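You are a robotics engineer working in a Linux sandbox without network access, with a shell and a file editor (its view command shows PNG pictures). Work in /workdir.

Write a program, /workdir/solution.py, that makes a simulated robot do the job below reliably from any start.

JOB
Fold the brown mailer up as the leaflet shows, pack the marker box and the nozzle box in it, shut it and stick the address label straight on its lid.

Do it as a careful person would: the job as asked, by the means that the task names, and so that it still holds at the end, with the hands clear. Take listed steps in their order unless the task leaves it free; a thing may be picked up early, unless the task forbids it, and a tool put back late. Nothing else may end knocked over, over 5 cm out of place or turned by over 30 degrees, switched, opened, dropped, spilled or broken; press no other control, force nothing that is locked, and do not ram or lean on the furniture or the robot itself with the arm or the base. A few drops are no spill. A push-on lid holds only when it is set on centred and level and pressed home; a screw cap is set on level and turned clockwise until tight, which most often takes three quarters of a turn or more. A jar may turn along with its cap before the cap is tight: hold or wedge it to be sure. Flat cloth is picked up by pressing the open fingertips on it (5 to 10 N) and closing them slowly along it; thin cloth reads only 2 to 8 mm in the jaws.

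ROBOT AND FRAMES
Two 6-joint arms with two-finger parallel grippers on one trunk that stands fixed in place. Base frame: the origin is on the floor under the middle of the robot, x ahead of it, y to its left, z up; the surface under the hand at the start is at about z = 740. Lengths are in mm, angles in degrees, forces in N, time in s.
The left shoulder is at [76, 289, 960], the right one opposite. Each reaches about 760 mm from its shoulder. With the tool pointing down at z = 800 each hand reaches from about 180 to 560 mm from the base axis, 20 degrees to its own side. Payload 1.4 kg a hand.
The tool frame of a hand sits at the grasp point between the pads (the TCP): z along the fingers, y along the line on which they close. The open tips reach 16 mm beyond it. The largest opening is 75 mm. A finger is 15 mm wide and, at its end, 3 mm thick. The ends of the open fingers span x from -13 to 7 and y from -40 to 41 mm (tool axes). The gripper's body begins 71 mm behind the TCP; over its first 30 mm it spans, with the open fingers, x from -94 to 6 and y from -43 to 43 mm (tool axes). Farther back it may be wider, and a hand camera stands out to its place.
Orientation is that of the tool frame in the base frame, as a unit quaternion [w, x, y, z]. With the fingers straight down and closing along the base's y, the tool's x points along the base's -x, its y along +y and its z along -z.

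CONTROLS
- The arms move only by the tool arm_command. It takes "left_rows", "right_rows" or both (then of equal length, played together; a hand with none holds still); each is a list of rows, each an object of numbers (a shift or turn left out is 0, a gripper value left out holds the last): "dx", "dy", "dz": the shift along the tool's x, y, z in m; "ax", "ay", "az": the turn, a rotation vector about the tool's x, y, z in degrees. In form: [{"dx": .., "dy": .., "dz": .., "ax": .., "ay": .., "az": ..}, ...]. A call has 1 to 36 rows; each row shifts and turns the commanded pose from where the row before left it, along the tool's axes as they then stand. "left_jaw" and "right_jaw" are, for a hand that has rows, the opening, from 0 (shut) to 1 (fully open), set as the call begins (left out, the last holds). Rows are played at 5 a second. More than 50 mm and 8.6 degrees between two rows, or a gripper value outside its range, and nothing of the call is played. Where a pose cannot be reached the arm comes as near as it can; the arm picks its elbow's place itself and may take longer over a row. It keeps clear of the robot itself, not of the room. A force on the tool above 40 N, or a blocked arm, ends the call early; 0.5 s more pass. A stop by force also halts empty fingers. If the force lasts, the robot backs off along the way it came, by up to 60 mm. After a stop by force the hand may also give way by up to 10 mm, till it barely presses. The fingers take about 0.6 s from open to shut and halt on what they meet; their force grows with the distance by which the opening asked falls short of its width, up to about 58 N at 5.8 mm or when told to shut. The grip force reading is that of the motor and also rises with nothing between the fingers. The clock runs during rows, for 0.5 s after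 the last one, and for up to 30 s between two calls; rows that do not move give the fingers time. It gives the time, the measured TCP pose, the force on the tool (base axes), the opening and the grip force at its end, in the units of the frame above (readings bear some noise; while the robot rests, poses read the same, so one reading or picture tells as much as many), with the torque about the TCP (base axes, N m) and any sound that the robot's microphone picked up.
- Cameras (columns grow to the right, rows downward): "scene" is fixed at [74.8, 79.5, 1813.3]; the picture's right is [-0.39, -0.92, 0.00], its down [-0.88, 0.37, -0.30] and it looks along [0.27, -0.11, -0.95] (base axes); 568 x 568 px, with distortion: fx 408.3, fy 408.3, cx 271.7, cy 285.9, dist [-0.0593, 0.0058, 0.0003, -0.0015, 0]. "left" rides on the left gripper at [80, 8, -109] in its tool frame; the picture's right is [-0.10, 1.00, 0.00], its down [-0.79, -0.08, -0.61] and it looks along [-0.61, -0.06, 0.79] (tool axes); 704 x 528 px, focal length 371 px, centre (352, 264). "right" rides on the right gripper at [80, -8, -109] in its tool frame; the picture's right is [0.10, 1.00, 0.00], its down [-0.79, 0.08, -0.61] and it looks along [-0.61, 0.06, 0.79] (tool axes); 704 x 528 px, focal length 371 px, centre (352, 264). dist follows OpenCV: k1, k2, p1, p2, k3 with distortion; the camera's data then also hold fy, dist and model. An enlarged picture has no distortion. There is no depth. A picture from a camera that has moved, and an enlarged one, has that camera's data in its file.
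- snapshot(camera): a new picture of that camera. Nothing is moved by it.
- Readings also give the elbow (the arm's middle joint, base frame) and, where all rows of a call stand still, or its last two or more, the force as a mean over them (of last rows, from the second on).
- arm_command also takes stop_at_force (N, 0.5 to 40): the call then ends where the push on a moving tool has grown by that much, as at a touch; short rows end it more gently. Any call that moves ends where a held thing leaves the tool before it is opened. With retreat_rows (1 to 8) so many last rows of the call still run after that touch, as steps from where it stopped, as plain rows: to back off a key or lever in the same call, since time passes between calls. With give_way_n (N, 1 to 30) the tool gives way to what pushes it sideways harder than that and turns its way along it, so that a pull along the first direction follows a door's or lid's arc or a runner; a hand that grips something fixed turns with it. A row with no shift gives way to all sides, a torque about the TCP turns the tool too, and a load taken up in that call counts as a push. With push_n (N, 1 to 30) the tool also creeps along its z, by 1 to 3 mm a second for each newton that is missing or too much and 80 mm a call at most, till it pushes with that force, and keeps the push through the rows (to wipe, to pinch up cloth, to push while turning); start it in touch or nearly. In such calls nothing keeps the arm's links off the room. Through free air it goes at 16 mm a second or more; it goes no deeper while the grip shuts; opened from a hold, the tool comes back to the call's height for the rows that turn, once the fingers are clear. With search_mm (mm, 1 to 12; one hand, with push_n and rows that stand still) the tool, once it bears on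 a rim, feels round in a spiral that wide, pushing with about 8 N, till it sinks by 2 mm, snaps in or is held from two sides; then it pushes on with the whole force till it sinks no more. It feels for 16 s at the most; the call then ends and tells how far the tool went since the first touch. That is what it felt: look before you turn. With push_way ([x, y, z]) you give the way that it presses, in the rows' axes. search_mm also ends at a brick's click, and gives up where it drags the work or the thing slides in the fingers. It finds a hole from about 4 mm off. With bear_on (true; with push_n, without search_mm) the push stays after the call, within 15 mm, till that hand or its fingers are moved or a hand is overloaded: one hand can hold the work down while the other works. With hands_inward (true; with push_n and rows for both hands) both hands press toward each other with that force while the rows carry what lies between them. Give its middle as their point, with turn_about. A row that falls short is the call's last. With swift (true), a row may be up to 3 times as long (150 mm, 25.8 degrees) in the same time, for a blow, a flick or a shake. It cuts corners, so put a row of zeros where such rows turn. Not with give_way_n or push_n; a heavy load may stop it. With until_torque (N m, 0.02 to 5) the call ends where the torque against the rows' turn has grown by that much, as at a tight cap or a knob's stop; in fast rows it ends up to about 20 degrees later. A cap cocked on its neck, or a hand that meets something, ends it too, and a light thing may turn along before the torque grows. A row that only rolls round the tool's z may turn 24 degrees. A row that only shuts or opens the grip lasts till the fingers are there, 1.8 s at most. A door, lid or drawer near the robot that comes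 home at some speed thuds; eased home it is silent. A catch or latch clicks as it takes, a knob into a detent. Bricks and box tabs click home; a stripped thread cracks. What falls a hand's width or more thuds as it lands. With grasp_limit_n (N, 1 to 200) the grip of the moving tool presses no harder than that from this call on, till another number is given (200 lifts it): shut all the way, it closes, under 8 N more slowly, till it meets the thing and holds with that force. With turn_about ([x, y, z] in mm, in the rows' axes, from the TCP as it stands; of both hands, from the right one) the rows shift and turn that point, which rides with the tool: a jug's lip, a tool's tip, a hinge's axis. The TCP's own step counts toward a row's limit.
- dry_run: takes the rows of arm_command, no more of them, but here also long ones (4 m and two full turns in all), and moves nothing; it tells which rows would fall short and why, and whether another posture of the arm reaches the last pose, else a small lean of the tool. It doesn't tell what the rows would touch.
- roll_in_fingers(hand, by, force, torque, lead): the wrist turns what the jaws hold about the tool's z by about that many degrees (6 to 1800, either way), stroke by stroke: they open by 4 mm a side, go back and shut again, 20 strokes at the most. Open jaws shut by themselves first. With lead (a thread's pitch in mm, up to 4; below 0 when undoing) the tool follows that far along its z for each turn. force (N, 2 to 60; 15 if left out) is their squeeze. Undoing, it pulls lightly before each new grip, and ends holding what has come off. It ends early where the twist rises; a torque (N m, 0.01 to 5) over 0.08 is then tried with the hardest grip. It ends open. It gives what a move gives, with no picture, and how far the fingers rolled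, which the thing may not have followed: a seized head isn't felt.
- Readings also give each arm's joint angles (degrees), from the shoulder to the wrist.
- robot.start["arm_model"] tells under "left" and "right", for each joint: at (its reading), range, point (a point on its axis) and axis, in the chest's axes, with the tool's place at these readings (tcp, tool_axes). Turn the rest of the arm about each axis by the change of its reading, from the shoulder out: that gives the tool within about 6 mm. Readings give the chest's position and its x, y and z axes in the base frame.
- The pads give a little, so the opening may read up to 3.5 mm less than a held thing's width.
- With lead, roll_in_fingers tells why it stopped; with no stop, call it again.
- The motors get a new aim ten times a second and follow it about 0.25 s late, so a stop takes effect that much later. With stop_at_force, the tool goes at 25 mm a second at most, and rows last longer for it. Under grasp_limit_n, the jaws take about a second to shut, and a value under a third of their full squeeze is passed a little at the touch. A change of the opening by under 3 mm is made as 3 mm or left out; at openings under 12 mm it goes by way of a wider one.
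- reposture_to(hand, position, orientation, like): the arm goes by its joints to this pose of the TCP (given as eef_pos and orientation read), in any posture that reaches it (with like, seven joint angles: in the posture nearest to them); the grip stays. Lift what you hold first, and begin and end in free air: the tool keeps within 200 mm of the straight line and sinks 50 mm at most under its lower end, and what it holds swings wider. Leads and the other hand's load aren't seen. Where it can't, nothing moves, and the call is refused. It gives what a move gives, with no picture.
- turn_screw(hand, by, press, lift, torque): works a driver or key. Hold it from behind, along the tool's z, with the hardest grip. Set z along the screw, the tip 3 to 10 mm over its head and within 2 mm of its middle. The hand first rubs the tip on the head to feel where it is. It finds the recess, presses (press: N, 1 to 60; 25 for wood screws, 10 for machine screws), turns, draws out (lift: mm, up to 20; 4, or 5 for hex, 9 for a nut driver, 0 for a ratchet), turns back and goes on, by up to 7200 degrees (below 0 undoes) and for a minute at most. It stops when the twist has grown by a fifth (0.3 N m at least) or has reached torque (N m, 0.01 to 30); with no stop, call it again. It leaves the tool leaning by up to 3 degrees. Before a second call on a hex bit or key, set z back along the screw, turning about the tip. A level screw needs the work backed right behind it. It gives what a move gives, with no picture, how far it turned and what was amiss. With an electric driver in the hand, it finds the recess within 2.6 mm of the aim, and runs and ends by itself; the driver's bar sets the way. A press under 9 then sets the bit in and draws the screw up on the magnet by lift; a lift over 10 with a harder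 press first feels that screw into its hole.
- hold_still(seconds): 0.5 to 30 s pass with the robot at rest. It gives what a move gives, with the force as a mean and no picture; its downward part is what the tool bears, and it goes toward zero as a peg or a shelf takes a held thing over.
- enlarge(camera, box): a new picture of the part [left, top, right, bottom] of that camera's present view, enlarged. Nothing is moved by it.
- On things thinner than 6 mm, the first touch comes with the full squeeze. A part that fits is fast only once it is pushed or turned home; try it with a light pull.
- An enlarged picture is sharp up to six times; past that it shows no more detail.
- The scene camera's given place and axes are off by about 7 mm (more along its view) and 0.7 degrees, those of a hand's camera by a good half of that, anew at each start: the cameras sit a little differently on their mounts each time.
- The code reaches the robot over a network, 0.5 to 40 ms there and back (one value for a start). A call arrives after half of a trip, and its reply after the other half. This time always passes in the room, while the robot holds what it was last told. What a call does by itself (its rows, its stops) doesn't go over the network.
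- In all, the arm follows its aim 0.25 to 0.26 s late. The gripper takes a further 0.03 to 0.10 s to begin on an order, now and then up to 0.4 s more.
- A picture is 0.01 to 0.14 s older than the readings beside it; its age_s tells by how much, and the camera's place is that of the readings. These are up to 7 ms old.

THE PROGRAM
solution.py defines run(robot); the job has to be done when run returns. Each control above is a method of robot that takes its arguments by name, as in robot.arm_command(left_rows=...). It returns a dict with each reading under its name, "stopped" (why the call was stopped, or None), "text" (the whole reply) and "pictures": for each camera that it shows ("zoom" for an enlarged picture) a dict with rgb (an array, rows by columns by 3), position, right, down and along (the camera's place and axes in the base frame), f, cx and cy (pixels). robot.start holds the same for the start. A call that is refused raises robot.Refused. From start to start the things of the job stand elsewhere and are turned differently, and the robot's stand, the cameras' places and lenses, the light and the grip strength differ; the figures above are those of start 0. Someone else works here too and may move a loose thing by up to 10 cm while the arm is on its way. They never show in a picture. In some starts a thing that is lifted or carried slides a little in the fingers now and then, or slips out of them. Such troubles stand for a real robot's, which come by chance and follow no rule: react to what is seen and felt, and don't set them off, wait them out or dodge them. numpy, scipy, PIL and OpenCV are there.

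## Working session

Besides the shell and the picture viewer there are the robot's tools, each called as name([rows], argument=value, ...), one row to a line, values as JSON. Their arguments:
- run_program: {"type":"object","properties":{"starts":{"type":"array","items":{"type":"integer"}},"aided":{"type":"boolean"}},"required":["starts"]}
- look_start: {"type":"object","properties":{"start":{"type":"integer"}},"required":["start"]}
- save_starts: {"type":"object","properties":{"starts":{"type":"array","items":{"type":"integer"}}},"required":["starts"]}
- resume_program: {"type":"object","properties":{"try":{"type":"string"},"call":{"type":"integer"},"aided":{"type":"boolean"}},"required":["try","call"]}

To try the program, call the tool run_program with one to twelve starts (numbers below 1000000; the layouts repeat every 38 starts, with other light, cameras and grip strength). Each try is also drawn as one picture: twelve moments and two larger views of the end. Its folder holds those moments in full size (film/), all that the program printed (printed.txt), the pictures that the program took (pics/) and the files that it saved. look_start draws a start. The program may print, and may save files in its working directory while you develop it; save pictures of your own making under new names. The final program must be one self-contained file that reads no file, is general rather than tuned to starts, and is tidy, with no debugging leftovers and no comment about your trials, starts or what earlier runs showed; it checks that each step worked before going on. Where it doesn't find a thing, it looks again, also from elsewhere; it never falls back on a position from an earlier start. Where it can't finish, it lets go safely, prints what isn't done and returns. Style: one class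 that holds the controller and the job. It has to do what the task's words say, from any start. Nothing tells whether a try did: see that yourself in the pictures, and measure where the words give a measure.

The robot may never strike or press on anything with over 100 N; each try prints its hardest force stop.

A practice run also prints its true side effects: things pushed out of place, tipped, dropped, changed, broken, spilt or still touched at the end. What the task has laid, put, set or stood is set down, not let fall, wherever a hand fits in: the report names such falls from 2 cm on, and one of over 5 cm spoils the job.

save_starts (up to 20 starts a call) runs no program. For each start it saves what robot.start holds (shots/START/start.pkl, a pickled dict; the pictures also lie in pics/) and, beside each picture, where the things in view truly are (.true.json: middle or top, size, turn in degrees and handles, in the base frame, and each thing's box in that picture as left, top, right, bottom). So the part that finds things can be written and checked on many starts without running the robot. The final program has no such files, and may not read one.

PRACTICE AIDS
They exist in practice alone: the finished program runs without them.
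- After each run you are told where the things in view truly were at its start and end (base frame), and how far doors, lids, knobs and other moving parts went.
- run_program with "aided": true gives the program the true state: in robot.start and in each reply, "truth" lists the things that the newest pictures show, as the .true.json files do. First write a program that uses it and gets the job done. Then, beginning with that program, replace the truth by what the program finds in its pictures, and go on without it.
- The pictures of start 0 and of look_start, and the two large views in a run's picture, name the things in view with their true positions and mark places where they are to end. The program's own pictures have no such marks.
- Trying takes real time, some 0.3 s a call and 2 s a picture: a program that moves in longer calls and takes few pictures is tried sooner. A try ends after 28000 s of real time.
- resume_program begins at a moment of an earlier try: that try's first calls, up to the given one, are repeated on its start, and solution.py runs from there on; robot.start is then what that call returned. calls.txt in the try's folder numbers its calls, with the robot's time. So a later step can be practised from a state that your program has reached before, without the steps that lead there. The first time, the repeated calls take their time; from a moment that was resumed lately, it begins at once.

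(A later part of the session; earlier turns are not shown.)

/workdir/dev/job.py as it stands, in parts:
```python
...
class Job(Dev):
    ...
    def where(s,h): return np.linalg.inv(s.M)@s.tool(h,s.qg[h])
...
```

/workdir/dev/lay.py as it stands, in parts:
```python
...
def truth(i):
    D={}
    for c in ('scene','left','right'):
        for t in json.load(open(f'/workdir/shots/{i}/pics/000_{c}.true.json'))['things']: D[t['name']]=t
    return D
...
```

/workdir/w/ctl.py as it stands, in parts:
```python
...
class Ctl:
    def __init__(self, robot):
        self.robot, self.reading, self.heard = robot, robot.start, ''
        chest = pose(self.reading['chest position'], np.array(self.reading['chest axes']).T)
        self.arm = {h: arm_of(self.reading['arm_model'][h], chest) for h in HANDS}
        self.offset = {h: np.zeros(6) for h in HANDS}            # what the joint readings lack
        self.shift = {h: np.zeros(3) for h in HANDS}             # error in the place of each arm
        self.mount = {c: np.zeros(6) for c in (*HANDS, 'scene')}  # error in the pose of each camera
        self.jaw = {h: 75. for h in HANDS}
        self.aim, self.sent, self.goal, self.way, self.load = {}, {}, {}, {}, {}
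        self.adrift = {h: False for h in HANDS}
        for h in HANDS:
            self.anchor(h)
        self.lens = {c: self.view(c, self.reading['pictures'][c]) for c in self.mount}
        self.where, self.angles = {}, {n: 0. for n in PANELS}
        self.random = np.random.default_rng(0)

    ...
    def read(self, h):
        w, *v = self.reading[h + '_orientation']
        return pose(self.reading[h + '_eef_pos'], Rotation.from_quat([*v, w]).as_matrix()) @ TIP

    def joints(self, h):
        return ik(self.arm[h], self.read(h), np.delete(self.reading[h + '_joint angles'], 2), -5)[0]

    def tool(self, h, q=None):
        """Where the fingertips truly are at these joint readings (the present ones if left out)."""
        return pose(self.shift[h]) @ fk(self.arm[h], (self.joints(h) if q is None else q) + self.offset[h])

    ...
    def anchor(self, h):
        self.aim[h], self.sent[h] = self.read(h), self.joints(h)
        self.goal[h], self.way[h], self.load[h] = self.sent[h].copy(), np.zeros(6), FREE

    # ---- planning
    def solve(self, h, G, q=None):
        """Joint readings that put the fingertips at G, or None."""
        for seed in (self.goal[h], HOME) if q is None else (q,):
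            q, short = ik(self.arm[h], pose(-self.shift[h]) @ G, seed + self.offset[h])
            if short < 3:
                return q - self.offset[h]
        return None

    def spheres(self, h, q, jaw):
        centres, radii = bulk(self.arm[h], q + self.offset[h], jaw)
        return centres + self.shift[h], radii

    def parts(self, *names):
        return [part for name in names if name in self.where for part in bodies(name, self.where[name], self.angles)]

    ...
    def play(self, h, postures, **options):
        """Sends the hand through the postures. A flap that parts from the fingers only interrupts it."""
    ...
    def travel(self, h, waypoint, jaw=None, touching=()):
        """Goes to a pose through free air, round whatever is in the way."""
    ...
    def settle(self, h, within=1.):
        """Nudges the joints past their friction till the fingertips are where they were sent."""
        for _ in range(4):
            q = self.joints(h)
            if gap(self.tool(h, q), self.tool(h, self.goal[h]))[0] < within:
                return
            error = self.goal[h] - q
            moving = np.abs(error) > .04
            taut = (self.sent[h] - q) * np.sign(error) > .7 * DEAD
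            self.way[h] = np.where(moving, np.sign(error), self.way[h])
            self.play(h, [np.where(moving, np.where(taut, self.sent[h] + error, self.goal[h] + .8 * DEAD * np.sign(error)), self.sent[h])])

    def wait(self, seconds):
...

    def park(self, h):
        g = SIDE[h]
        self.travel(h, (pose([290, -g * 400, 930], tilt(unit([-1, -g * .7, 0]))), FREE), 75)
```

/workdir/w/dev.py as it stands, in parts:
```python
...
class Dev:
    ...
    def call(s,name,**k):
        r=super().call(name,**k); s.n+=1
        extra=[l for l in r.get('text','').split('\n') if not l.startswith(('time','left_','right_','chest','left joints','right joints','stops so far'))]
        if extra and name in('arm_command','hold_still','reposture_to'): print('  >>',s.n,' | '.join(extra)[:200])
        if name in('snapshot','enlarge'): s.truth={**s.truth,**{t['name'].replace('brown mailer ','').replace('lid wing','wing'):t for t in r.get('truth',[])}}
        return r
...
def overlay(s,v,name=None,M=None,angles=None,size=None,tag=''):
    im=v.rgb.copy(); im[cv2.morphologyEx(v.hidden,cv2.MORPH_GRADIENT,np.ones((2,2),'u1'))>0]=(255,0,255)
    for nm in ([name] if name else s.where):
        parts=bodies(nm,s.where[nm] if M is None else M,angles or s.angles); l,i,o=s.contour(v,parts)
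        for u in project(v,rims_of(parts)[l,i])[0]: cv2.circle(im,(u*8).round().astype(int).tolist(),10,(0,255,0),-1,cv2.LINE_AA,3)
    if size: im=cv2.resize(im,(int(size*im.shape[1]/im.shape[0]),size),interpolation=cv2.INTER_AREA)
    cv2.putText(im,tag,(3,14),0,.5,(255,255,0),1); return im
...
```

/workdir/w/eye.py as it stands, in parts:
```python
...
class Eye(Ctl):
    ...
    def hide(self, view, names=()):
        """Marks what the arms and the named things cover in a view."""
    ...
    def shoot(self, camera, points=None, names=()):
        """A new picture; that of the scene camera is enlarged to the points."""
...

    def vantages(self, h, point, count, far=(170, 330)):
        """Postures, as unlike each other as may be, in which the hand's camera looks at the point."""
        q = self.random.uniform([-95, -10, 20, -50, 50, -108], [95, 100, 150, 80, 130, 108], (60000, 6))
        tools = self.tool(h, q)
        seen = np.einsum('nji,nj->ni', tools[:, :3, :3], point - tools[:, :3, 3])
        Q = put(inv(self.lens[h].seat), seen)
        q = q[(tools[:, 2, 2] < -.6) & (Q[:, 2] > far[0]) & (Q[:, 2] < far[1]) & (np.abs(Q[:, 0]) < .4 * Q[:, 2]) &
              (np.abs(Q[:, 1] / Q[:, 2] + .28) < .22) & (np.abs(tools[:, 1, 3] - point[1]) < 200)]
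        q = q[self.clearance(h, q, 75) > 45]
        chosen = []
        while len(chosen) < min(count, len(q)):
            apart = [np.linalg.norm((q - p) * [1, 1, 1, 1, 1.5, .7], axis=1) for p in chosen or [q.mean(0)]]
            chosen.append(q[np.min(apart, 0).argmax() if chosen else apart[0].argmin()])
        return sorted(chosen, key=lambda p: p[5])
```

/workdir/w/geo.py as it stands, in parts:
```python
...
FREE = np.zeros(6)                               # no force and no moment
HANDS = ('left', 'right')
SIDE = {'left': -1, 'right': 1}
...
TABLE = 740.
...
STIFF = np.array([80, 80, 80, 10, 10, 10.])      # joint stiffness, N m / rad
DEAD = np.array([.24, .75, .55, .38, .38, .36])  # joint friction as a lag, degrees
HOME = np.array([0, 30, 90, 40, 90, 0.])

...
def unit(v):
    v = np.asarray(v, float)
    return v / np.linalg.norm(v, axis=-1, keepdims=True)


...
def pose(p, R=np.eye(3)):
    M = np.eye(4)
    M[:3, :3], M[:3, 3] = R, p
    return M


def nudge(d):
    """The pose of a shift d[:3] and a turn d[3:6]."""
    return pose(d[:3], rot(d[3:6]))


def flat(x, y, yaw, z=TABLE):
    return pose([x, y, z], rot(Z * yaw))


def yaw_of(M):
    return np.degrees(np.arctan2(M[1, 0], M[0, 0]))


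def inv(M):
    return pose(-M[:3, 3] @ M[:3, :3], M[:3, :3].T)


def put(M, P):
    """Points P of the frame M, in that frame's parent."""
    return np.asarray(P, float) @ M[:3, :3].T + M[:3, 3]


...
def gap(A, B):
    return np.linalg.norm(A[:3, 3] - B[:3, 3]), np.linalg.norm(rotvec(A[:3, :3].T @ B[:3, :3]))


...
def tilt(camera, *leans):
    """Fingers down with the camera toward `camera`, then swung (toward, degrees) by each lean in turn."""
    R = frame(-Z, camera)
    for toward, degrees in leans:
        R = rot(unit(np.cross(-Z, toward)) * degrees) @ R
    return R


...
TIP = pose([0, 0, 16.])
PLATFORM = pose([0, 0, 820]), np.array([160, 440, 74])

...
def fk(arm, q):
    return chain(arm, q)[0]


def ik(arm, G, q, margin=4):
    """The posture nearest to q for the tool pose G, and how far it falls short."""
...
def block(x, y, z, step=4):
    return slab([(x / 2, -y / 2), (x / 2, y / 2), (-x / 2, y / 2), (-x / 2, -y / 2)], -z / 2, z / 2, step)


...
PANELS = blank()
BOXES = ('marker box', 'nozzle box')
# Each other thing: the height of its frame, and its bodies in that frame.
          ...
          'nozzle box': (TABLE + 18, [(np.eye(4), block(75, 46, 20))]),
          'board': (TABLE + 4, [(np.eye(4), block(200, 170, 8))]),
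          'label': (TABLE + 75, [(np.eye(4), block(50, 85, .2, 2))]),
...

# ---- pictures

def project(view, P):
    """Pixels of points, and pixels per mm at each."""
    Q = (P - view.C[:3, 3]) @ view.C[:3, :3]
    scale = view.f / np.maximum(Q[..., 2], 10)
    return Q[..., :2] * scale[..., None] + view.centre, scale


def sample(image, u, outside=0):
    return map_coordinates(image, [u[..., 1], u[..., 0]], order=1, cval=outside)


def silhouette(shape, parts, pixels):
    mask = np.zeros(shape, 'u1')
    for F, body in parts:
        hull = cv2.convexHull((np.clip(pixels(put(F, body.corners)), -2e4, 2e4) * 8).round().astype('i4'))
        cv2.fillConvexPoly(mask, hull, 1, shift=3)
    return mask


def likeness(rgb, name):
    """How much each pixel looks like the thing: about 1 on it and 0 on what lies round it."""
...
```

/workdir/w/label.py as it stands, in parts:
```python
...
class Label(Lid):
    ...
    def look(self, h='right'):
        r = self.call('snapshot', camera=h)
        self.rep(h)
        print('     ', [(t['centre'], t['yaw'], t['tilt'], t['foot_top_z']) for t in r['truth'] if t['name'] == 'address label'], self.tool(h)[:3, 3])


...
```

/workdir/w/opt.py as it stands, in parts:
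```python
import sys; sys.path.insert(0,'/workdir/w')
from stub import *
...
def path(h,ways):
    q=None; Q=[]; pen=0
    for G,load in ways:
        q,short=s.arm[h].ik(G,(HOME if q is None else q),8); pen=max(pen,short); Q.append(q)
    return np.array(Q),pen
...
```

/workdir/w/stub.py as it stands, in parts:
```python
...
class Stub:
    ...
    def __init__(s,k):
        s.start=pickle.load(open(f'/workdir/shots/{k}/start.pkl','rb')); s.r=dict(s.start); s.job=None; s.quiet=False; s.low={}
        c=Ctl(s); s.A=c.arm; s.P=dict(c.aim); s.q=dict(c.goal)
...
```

```bash
cd /workdir/w; python - <<'E'
import re
s=open('ctl.py').read()
s=s.replace("""        self.shift = {h: np.zeros(3) for h in HANDS}             # error in the place of each arm
""","""        self.stand = np.eye(4)                                   # how the trunk truly stands
""")
s=s.replace("return pose(self.shift[h]) @ fk(","return self.stand @ fk(").replace("pose(-self.shift[h]) @ G","inv(self.stand) @ G").replace("return centres + self.shift[h], radii","return put(self.stand, centres), radii")
s=s.replace("""        return ik(self.arm[h], self.read(h), np.delete(self.reading[h + '_joint angles'], 2), -5)[0]
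""","""        return ik(self.arm[h], self.read(h), np.delete(self.reading[h + '_joint angles'], 2), -5)[0] - PLAY * self.way[h]
""")
s=s.replace("""        self.aim[h], self.sent[h] = self.read(h), self.joints(h)
        self.goal[h], self.way[h], self.load[h] = self.sent[h].copy(), np.zeros(6), FREE
""","""        self.aim[h], self.way[h], self.load[h] = self.read(h), np.zeros(6), FREE
        self.goal[h] = self.sent[h] = self.joints(h)
""")
s=s.replace("""            self.way[h] = np.where(moving, np.sign(error), self.way[h])
            self.play(h, [np.where(moving, np.where(taut, self.sent[h] + error, self.goal[h] + .8 * DEAD * np.sign(error)), self.sent[h])])
""","""            self.way[h] = np.where(moving, np.sign(error), self.way[h])
            self.play(h, [np.where(moving, np.where(taut, self.sent[h] + error, self.goal[h] + .8 * DEAD * np.sign(error)), self.sent[h])])
""")
s=s[:s.index("    def park(self, h):")]+'''    def park(self, h):
        """Takes the hand out of the way, farther where it would hide the mailer from the scene camera."""
        g, eye = SIDE[h], self.lens['scene'].C[:3, 3]
        x, y = self.M[:2, 3] if 'mailer' in self.where else (400, 0)
        rays = unit(np.array([(x + a, y + b, TABLE + 30) for a in range(-100, 201, 50) for b in range(-150, 151, 50)]) - eye)
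        options = []
        for cost, p, camera in ((0, [290, -g * 400, 930], [-1, -g * .7, 0]), (.1, [120, -g * 520, 960], [-1, g * .3, 0])):
            G = pose(p, tilt(unit(camera)))
            centres, radii = self.spheres(h, self.solve(h, G, HOME), 75)
            hidden = (np.linalg.norm(np.cross((centres - eye)[:, None], rays), axis=-1) < 1.2 * radii[:, None]).any(0)
            options.append((cost + hidden.mean(), G))
        G = min(options, key=lambda option: option[0])[1]
        if gap(G, self.tool(h, self.goal[h]))[0] > 30:
            self.travel(h, (G, FREE), 75)
'''
open('ctl.py','w').write(s)
s=open('geo.py').read()
s=s.replace("DEAD = np.array([.24, .75, .55, .38, .38, .36])  # joint friction as a lag, degrees\n","DEAD = np.array([.39, .75, .55, .38, .38, .36])  # how far the joints lag by friction and play, degrees\nPLAY = np.array([.15, 0, 0, 0, 0, 0])            # the part of that lag which the readings do not show\n")
s=s.replace("block(200, 170, 8)","block(220, 170, 8)")
open('geo.py','w').write(s)
s=open('eye.py').read()
s=s.replace("""(np.abs(tools[:, 1, 3] - point[1]) < 200)]""","""(np.abs(tools[:, 1, 3] - point[1]) < 200) &
              (tools[:, 2, :3] @ self.lens[h].seat[:3, 3] + tools[:, 2, 3] > point[2] + 175)]""").replace("far=(170, 330)","far=(190, 340)")
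s+='''
    def find(self, views, name, middle=(430, 0), span=(260, 600), yaws=None, z=None):
        """Searches the pictures for a thing and fits it there; None if nothing looks like it."""
        if yaws is None:
            yaws = np.arange(-180, 180 if name == 'mailer' else 0, 6)
        M, score = self.search(views, name, np.array(middle), np.array(span), yaws, z, 3 if name in (*BOXES, 'label') else 6)
        return self.fit(views, name, M, [12, 12, .01, .01, .01, 5], reaches=(9, 6, 4, 3)).M if score > .35 else None

    def discover(self, names):
        """Finds the things on the table, looking from more places for any that is missing."""
        views = [self.shoot('scene', np.array([(x, y, TABLE) for x in (150, 750) for y in (-620, 620)]))] + [self.shoot(h) for h in HANDS]
        missing = list(names)
        for h, x, y in ((None, 0, 0), ('left', 330, 330), ('right', 330, -330), ('left', 330, 80), ('right', 330, -80)):
            if h:
                self.travel(h, (pose([x, y, 1000], tilt(-X)), FREE), 75)
                views.append(self.shoot(h))
                self.park(h)
            for name in list(missing):
                M = self.find(views, name, *(((560, 0), (180, 560), np.arange(-114, -60, 6)) if name == 'leaflet' else ()))
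                if M is not None:
                    self.where[name] = M
                    missing.remove(name)
            if not missing:
                return
        raise RuntimeError(f"cannot find the {' or the '.join(missing)}")

    def fingertips(self, h, views):
        """Pixels of the open fingers' ends, which are dark in all of the hand's pictures."""
        red, lens = np.max([view.rgb[..., 0] for view in views], 0).astype('f4'), SimpleNamespace(**vars(self.lens[h]))
        lens.C, found = lens.seat, []
        for u, v in project(lens, FINGER_ENDS)[0].astype(int):
            patch = cv2.resize(red[v - 40:v + 50, u - 40:u + 40], None, fx=4, fy=4, interpolation=cv2.INTER_CUBIC)
            dark = patch < (np.percentile(patch[:80], 30) + np.percentile(patch[-100:], 15)) / 2
            _, labels, sizes, _ = cv2.connectedComponentsWithStats(cv2.morphologyEx(dark.astype('u1'), cv2.MORPH_OPEN, np.ones((9, 9), 'u1')))
            rows, columns = np.nonzero(labels == 1 + sizes[1:, 4].argmax())
            found.append([u - 40.5 + (columns[rows < rows.min() + 12].mean() + .5) / 4, v - 40.5 + rows.min() / 4])
        return np.array(found)

    def adjust(self, sights, ends):
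        """Solves for the errors of joints, trunk and cameras that make all sights of the flat blank agree."""
        spread = np.r_[np.tile([1, 1, 1, 2, 2.5, 2.5, 3, 3, 3, .3, .3, .3], 2), 10, 10, 8, .5, .5, 1, 5, .5, 1, 30, 30, 10]
        start, trunk = self.M, pose([0, 0, 900])
        weights = [np.linalg.inv(np.linalg.cholesky(cov / 4 + np.diag([.7] * 3 + [.17] * 3) ** 2 * (view.camera != 'scene'))) for view, _, cov in sights]

        def misses(x):
            errors = x * spread
            for i, h in enumerate(HANDS):
                self.offset[h], self.mount[h] = errors[12 * i:12 * i + 6], errors[12 * i + 6:12 * i + 12]
            self.mount['scene'], self.stand = errors[24:30], trunk @ nudge(np.r_[0, 0, errors[30:33], 0]) @ inv(trunk)
            self.where['mailer'], out = start @ flat(*errors[33:], 0), [x]
            for (view, seen, _), weight in zip(sights, weights):
                E = inv(self.eye(view, view.q) @ seen) @ self.M
                out.append(weight @ np.r_[E[:3, 3], np.degrees(cv2.Rodrigues(E[:3, :3])[0][:, 0])])
            for h in HANDS:
                lens = SimpleNamespace(**{**vars(self.lens[h]), 'C': self.eye(self.lens[h], None)})
                out.append((project(lens, FINGER_ENDS)[0] - ends[h]).ravel() / .8)
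            return np.concatenate(out)

        return misses(least_squares(misses, np.zeros(36), loss='soft_l1', f_scale=2, max_nfev=15).x)

    def calibrate(self):
        """Looks at the flat blank from many postures to learn where the hands and cameras truly are."""
        for _ in range(3):
            views = self.views('mailer', ['scene'])
            for h in HANDS:
                for q in self.vantages(h, self.M[:3, 3], 9):
                    self.travel(h, (self.tool(h, q), FREE), 75)
                    views.append(self.shoot(h, names=['leaflet', 'board']))
                self.park(h)
            if self.solve_errors(views + self.views('mailer', ['scene'])):
                return
            self.discover(['mailer'])
        raise RuntimeError('the pictures of the blank do not agree')

    def solve_errors(self, views):
        """Calibrates from pictures of the flat blank and finds the table's edge; false if the blank moved between them."""
        ends = {h: self.fingertips(h, [view for view in views if view.camera == h]) for h in HANDS}
        for reaches in ((24, 16, 10, 6, 4, 2.5, 2), (8, 5, 3, 2, 2)):
            sights = []
            for view in views:
                view.C, M = self.eye(view, view.q), self.M
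                if reaches[0] > 10:
                    M = self.search([view], 'mailer', M[:3, 3], 42, yaw_of(M) + np.arange(-6, 7, 3), cell=6)[0]
                fit = self.fit([view], 'mailer', M, [30, 30, 20, 4, 4, 4], reaches=reaches)
                if fit.share > .6 and fit.met > 30:
                    sights.append((view, inv(view.C) @ fit.M, fit.cov))
            misses = self.adjust(sights, ends)[36:-8].reshape(-1, 6)
        good = [view.camera for (view, _, _), miss in zip(sights, misses) if np.linalg.norm(miss) < 8]
        ahead = np.arange(170, self.M[0, 3] - 100, 2.)
        grid, sums = np.array([[(x, y, TABLE) for y in range(-300, 301, 10)] for x in ahead]), np.zeros((2, len(ahead)))
        for view in views:
            view.C = self.eye(view, view.q)
            u = project(view, grid)[0]
            seen = sample(view.hidden | silhouette(view.hidden.shape, self.parts('mailer'), lambda P: project(view, P)[0]), u, 1) == 0
            sums += (seen * (sample(likeness(view.rgb, 'mailer'), u) > .6)).sum(1), seen.sum(1)
        self.edge = ahead[sums[0] > .5 * sums[1] + 5].max(initial=170)
        return min(map(good.count, HANDS)) >= 5 and good.count('scene') == 2
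'''
open('eye.py','w').write(s)
s=open('geo.py').read()
s=s.replace("PLATFORM = pose(","FINGER_ENDS = np.array([[5.7, -39.5, -1.3], [5.7, 39.5, -1.3]])\nPLATFORM = pose(")
open('geo.py','w').write(s)
E
cat > /tmp/a.py <<'E'
import sys,json; sys.path.insert(0,'/workdir/w')
from eye import *
from dev import *
class R: pass
def truth(i):
    D={}
    for c in ('scene','left','right'):
        for t in json.load(open(f'/workdir/shots/{i}/pics/000_{c}.true.json'))['things']: D[t['name']]=t
    return D
ims=[]; W={}
for k in range(int(sys.argv[1]),int(sys.argv[2])):
    r=R(); r.start=pickle.load(open(f'/workdir/shots/{k}/start.pkl','rb')); p=r.start['pictures']['scene']
    K=np.array([[p['f'],0,p['cx']],[0,p['f'],p['cy']],[0,0,1]]); p['rgb']=cv2.undistort(p['rgb'],K,np.array(p['dist']))
    s=Eye(r); V=[s.hide(v) for v in s.lens.values()]; T=truth(k); t=time.time(); o=[]
    old=s.search
    def search(*a,**kw): x=old(*a,**kw); s.score=x[1]; return x
    s.search=search
    for n,tn,dy in (('mailer','brown mailer',0),('marker box','marker box',90),('nozzle box','nozzle box',90),('label','address label',0),('leaflet','',0)):
        M=s.find(V,n,*(((560,0),(180,560),np.arange(-114,-60,6)) if n=='leaflet' else ()))
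        if M is not None: s.where[n]=M
        if M is None: o.append(f'{n[:3]} NONE {s.score:.2f}')
        elif tn in T: o.append('%s %.2f %3d %3d'%(n[:3],s.score,np.linalg.norm(M[:2,3]-T[tn]['centre'][:2]),(yaw_of(M)-T[tn]['yaw']-dy+90)%180-90))
        else: o.append('%s %.2f %s %d'%(n[:3],s.score,(M[:2,3]-T['brown mailer']['centre'][:2]).round(),yaw_of(M)))
    print(k,' | '.join(o),'%.1fs'%(time.time()-t)); pickle.dump((overlay(s,V[2],size=250,tag=str(k)),s.where),open(f'/tmp/ov{k}.pkl','wb'))
E
export OMP_NUM_THREADS=1 OPENBLAS_NUM_THREADS=1; python /tmp/a.py 0 19 > /tmp/o1 & python /tmp/a.py 19 38 > /tmp/o2; wait; cat /tmp/o1 /tmp/o2
```

```text
0 mai 0.73  10  -1 | mar 0.51 798 -33 | noz 0.54 715  75 | lab 0.66  17   0 | lea NONE 0.32 2.3s
1 mai 0.51  14   0 | mar 0.48 1021   5 | noz 0.56 823   3 | lab 0.68  14   0 | lea NONE 0.27 2.3s
2 mai 0.79  16  -1 | mar 0.49  15  -1 | noz 0.61 594  34 | lab 0.95   7  -2 | lea 0.52 [189. 343.] -86 2.3s
3 mai 0.77  16  -1 | mar NONE 0.32 | noz 0.53  14 -88 | lab 0.81  12  -1 | lea 0.41 [184. 480.] -90 2.3s
4 mai 0.90   5  -2 | mar 0.60 784 -64 | noz 0.57 669 -50 | lab 0.86  16   0 | lea 0.52 [239. 307.] -85 2.5s
5 mai 0.82  10   0 | mar 0.52   4   0 | noz 0.54   4   0 | lab 0.79   6  -3 | lea NONE 0.34 2.5s
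6 mai 0.88   9   0 | mar 0.55 549 -41 | noz 0.60 646  -5 | lab 0.92  23   2 | lea 0.49 [280. 312.] -92 2.8s
7 mai 0.78  13   0 | mar 0.57 729  69 | noz 0.62 737 -80 | lab 0.95  18  -2 | lea 0.60 [216. 420.] -92 2.4s
8 mai 0.78  13  -2 | mar 0.52 716 -58 | noz 0.47 745  28 | lab 0.73  18   0 | lea NONE 0.31 2.4s
9 mai 0.74   5   2 | mar 0.51  29   6 | noz 0.54 869 -79 | lab 0.98   8   2 | lea 0.52 [202. 376.] -107 2.4s
10 mai 0.78   7   0 | mar 0.58 807 -17 | noz 0.58 732 -67 | lab 0.89  13   1 | lea 0.48 [229. 367.] -95 2.4s
11 mai 0.67  13   0 | mar 0.51  22  -2 | noz 0.53 699 -52 | lab 0.60  42  -5 | lea NONE 0.31 2.3s
12 mai 0.88   6   0 | mar 0.47 779 -10 | noz 0.45   8   0 | lab 0.82   1   0 | lea NONE 0.26 2.3s
13 mai 0.77  11  -1 | mar 0.60  13   0 | noz 0.62 682  65 | lab 0.80  12  87 | lea 0.46 [ 338. -655.] -82 3.2s
14 mai 0.88   1   1 | mar 0.62   3   3 | noz 0.61 731   2 | lab 0.95   5   1 | lea 0.56 [186. 420.] -90 3.4s
15 mai 0.84   8   3 | mar 0.51  23 -14 | noz 0.48 702 -71 | lab 0.94  16  88 | lea 0.45 [206. 429.] -88 3.0s
16 mai 0.84  12   0 | mar 0.54 719  30 | noz 0.46  13  -1 | lab 0.48 [405. 565.] -40 | lea 0.63 [258. 339.] -90 3.5s
17 mai 0.66   4   0 | mar 0.58 638  65 | noz 0.55 661  -5 | lab 0.83   7  -9 | lea 0.39 [205. 365.] -95 2.4s
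18 mai 0.79   9   0 | mar 0.54  13   0 | noz 0.53   7   3 | lab 0.55  11   0 | lea 0.52 [251. 398.] -93 2.4s
19 mai 0.82   6   0 | mar 0.54   5  -2 | noz 0.54 810  80 | lab 0.43 616 -61 | lea NONE 0.35 2.5s
20 mai 0.61   4   0 | mar 0.56  37   1 | noz 0.44 608  -9 | lab 0.84   4   0 | lea 0.37 [271. 374.] -87 2.7s
21 mai 0.67   6   2 | mar 0.53 716  47 | noz 0.60 667 -23 | lab 0.64 1034 -18 | lea 0.41 [276. 334.] -92 2.5s
22 mai 0.75   2   0 | mar 0.52 588 -84 | noz 0.48 683 -85 | lab 0.95  36  -5 | lea 0.63 [177. 410.] -93 2.3s
23 mai 0.50  22   0 | mar 0.57 794  61 | noz 0.52 675  48 | lab 0.99   9   4 | lea 0.40 [364. 320.] -107 2.2s
24 mai 0.63  14   0 | mar 0.56 707  31 | noz 0.55 722  30 | lab 0.52 654 -54 | lea 0.42 [298. 393.] -73 2.3s
25 mai 0.55  16   0 | mar 0.55 658  46 | noz 0.61 661  46 | lab 0.85  15   0 | lea 0.40 [268. 328.] -89 2.8s
26 mai 0.79  11  -1 | mar 0.48  12  -2 | noz 0.45 623 -79 | lab 0.55 616  11 | lea NONE 0.30 2.4s
27 mai 0.65   7   0 | mar 0.57 627 -42 | noz 0.61 723 -56 | lab 1.04   9   0 | lea 0.38 [213. 464.] -94 2.4s
28 mai 0.80  16   0 | mar 0.50 720  77 | noz 0.47 754  27 | lab 0.82  15   0 | lea NONE 0.34 2.4s
29 mai 0.79   3   2 | mar 0.51 714  49 | noz 0.64 650  80 | lab 0.84  15   3 | lea NONE 0.32 2.5s
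30 mai 0.80   6   3 | mar 0.55 675  68 | noz 0.62 737 -18 | lab 0.74   5   0 | lea 0.38 [170. 461.] -92 2.3s
31 mai 0.75   8   0 | mar 0.56 636  81 | noz 0.51 657  81 | lab 0.96  46  -2 | lea 0.57 [159. 420.] -102 2.3s
32 mai 0.76   8   1 | mar 0.51   8   5 | noz 0.45 705 -54 | lab 0.95  11   0 | lea 0.52 [205. 379.] -89 3.7s
33 mai 0.72  19  -2 | mar 0.60 753 -54 | noz 0.56 672  13 | lab 0.89  15  -7 | lea 0.62 [178. 379.] -89 3.2s
34 mai 0.71   9   0 | mar 0.61  24   0 | noz 0.56 801  25 | lab 0.52  14   0 | lea 0.35 [284. 410.] -89 2.8s
35 mai 0.77  20   0 | mar 0.57  33   3 | noz 0.46  34 -70 | lab 0.60  13   0 | lea NONE 0.35 2.7s
36 mai 0.78  11   0 | mar 0.46   8   2 | noz 0.47  22  30 | lab 0.87  10   0 | lea 0.47 [198. 262.] -84 2.4s
37 mai 0.56  13   0 | mar 0.49 655 -15 | noz 0.58 720 -28 | lab 0.78  16   0 | lea 0.50 [177. 362.] -89 2.5s
```

```bash
cd /workdir && ls && ls w w_old dev && wc -l w/*.py w_old/*.py
```

```text
dev
pics
runs
shots
solution.py
start0
summ.py
w
w_old
dev:
__pycache__
base.py
core.py
geom.py
job.py
lay.py
mont.py
rect0.py
stub.py
vis.py

w:
__pycache__
ctl.py
dev.py
eye.py
geo.py
label.py
lid.py
ops.py
opt.py
stub.py

w_old:
__pycache__
ctl.py
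dev.py
geo.py
label.py
lid.py
ops.py
opt.py
stub.py
   241 w/ctl.py
    30 w/dev.py
   241 w/eye.py
   291 w/geo.py
    34 w/label.py
   123 w/lid.py
   177 w/ops.py
    32 w/opt.py
    42 w/stub.py
   228 w_old/ctl.py
    39 w_old/dev.py
   201 w_old/geo.py
    34 w_old/label.py
   123 w_old/lid.py
   177 w_old/ops.py
    32 w_old/opt.py
    42 w_old/stub.py
  2087 total
```

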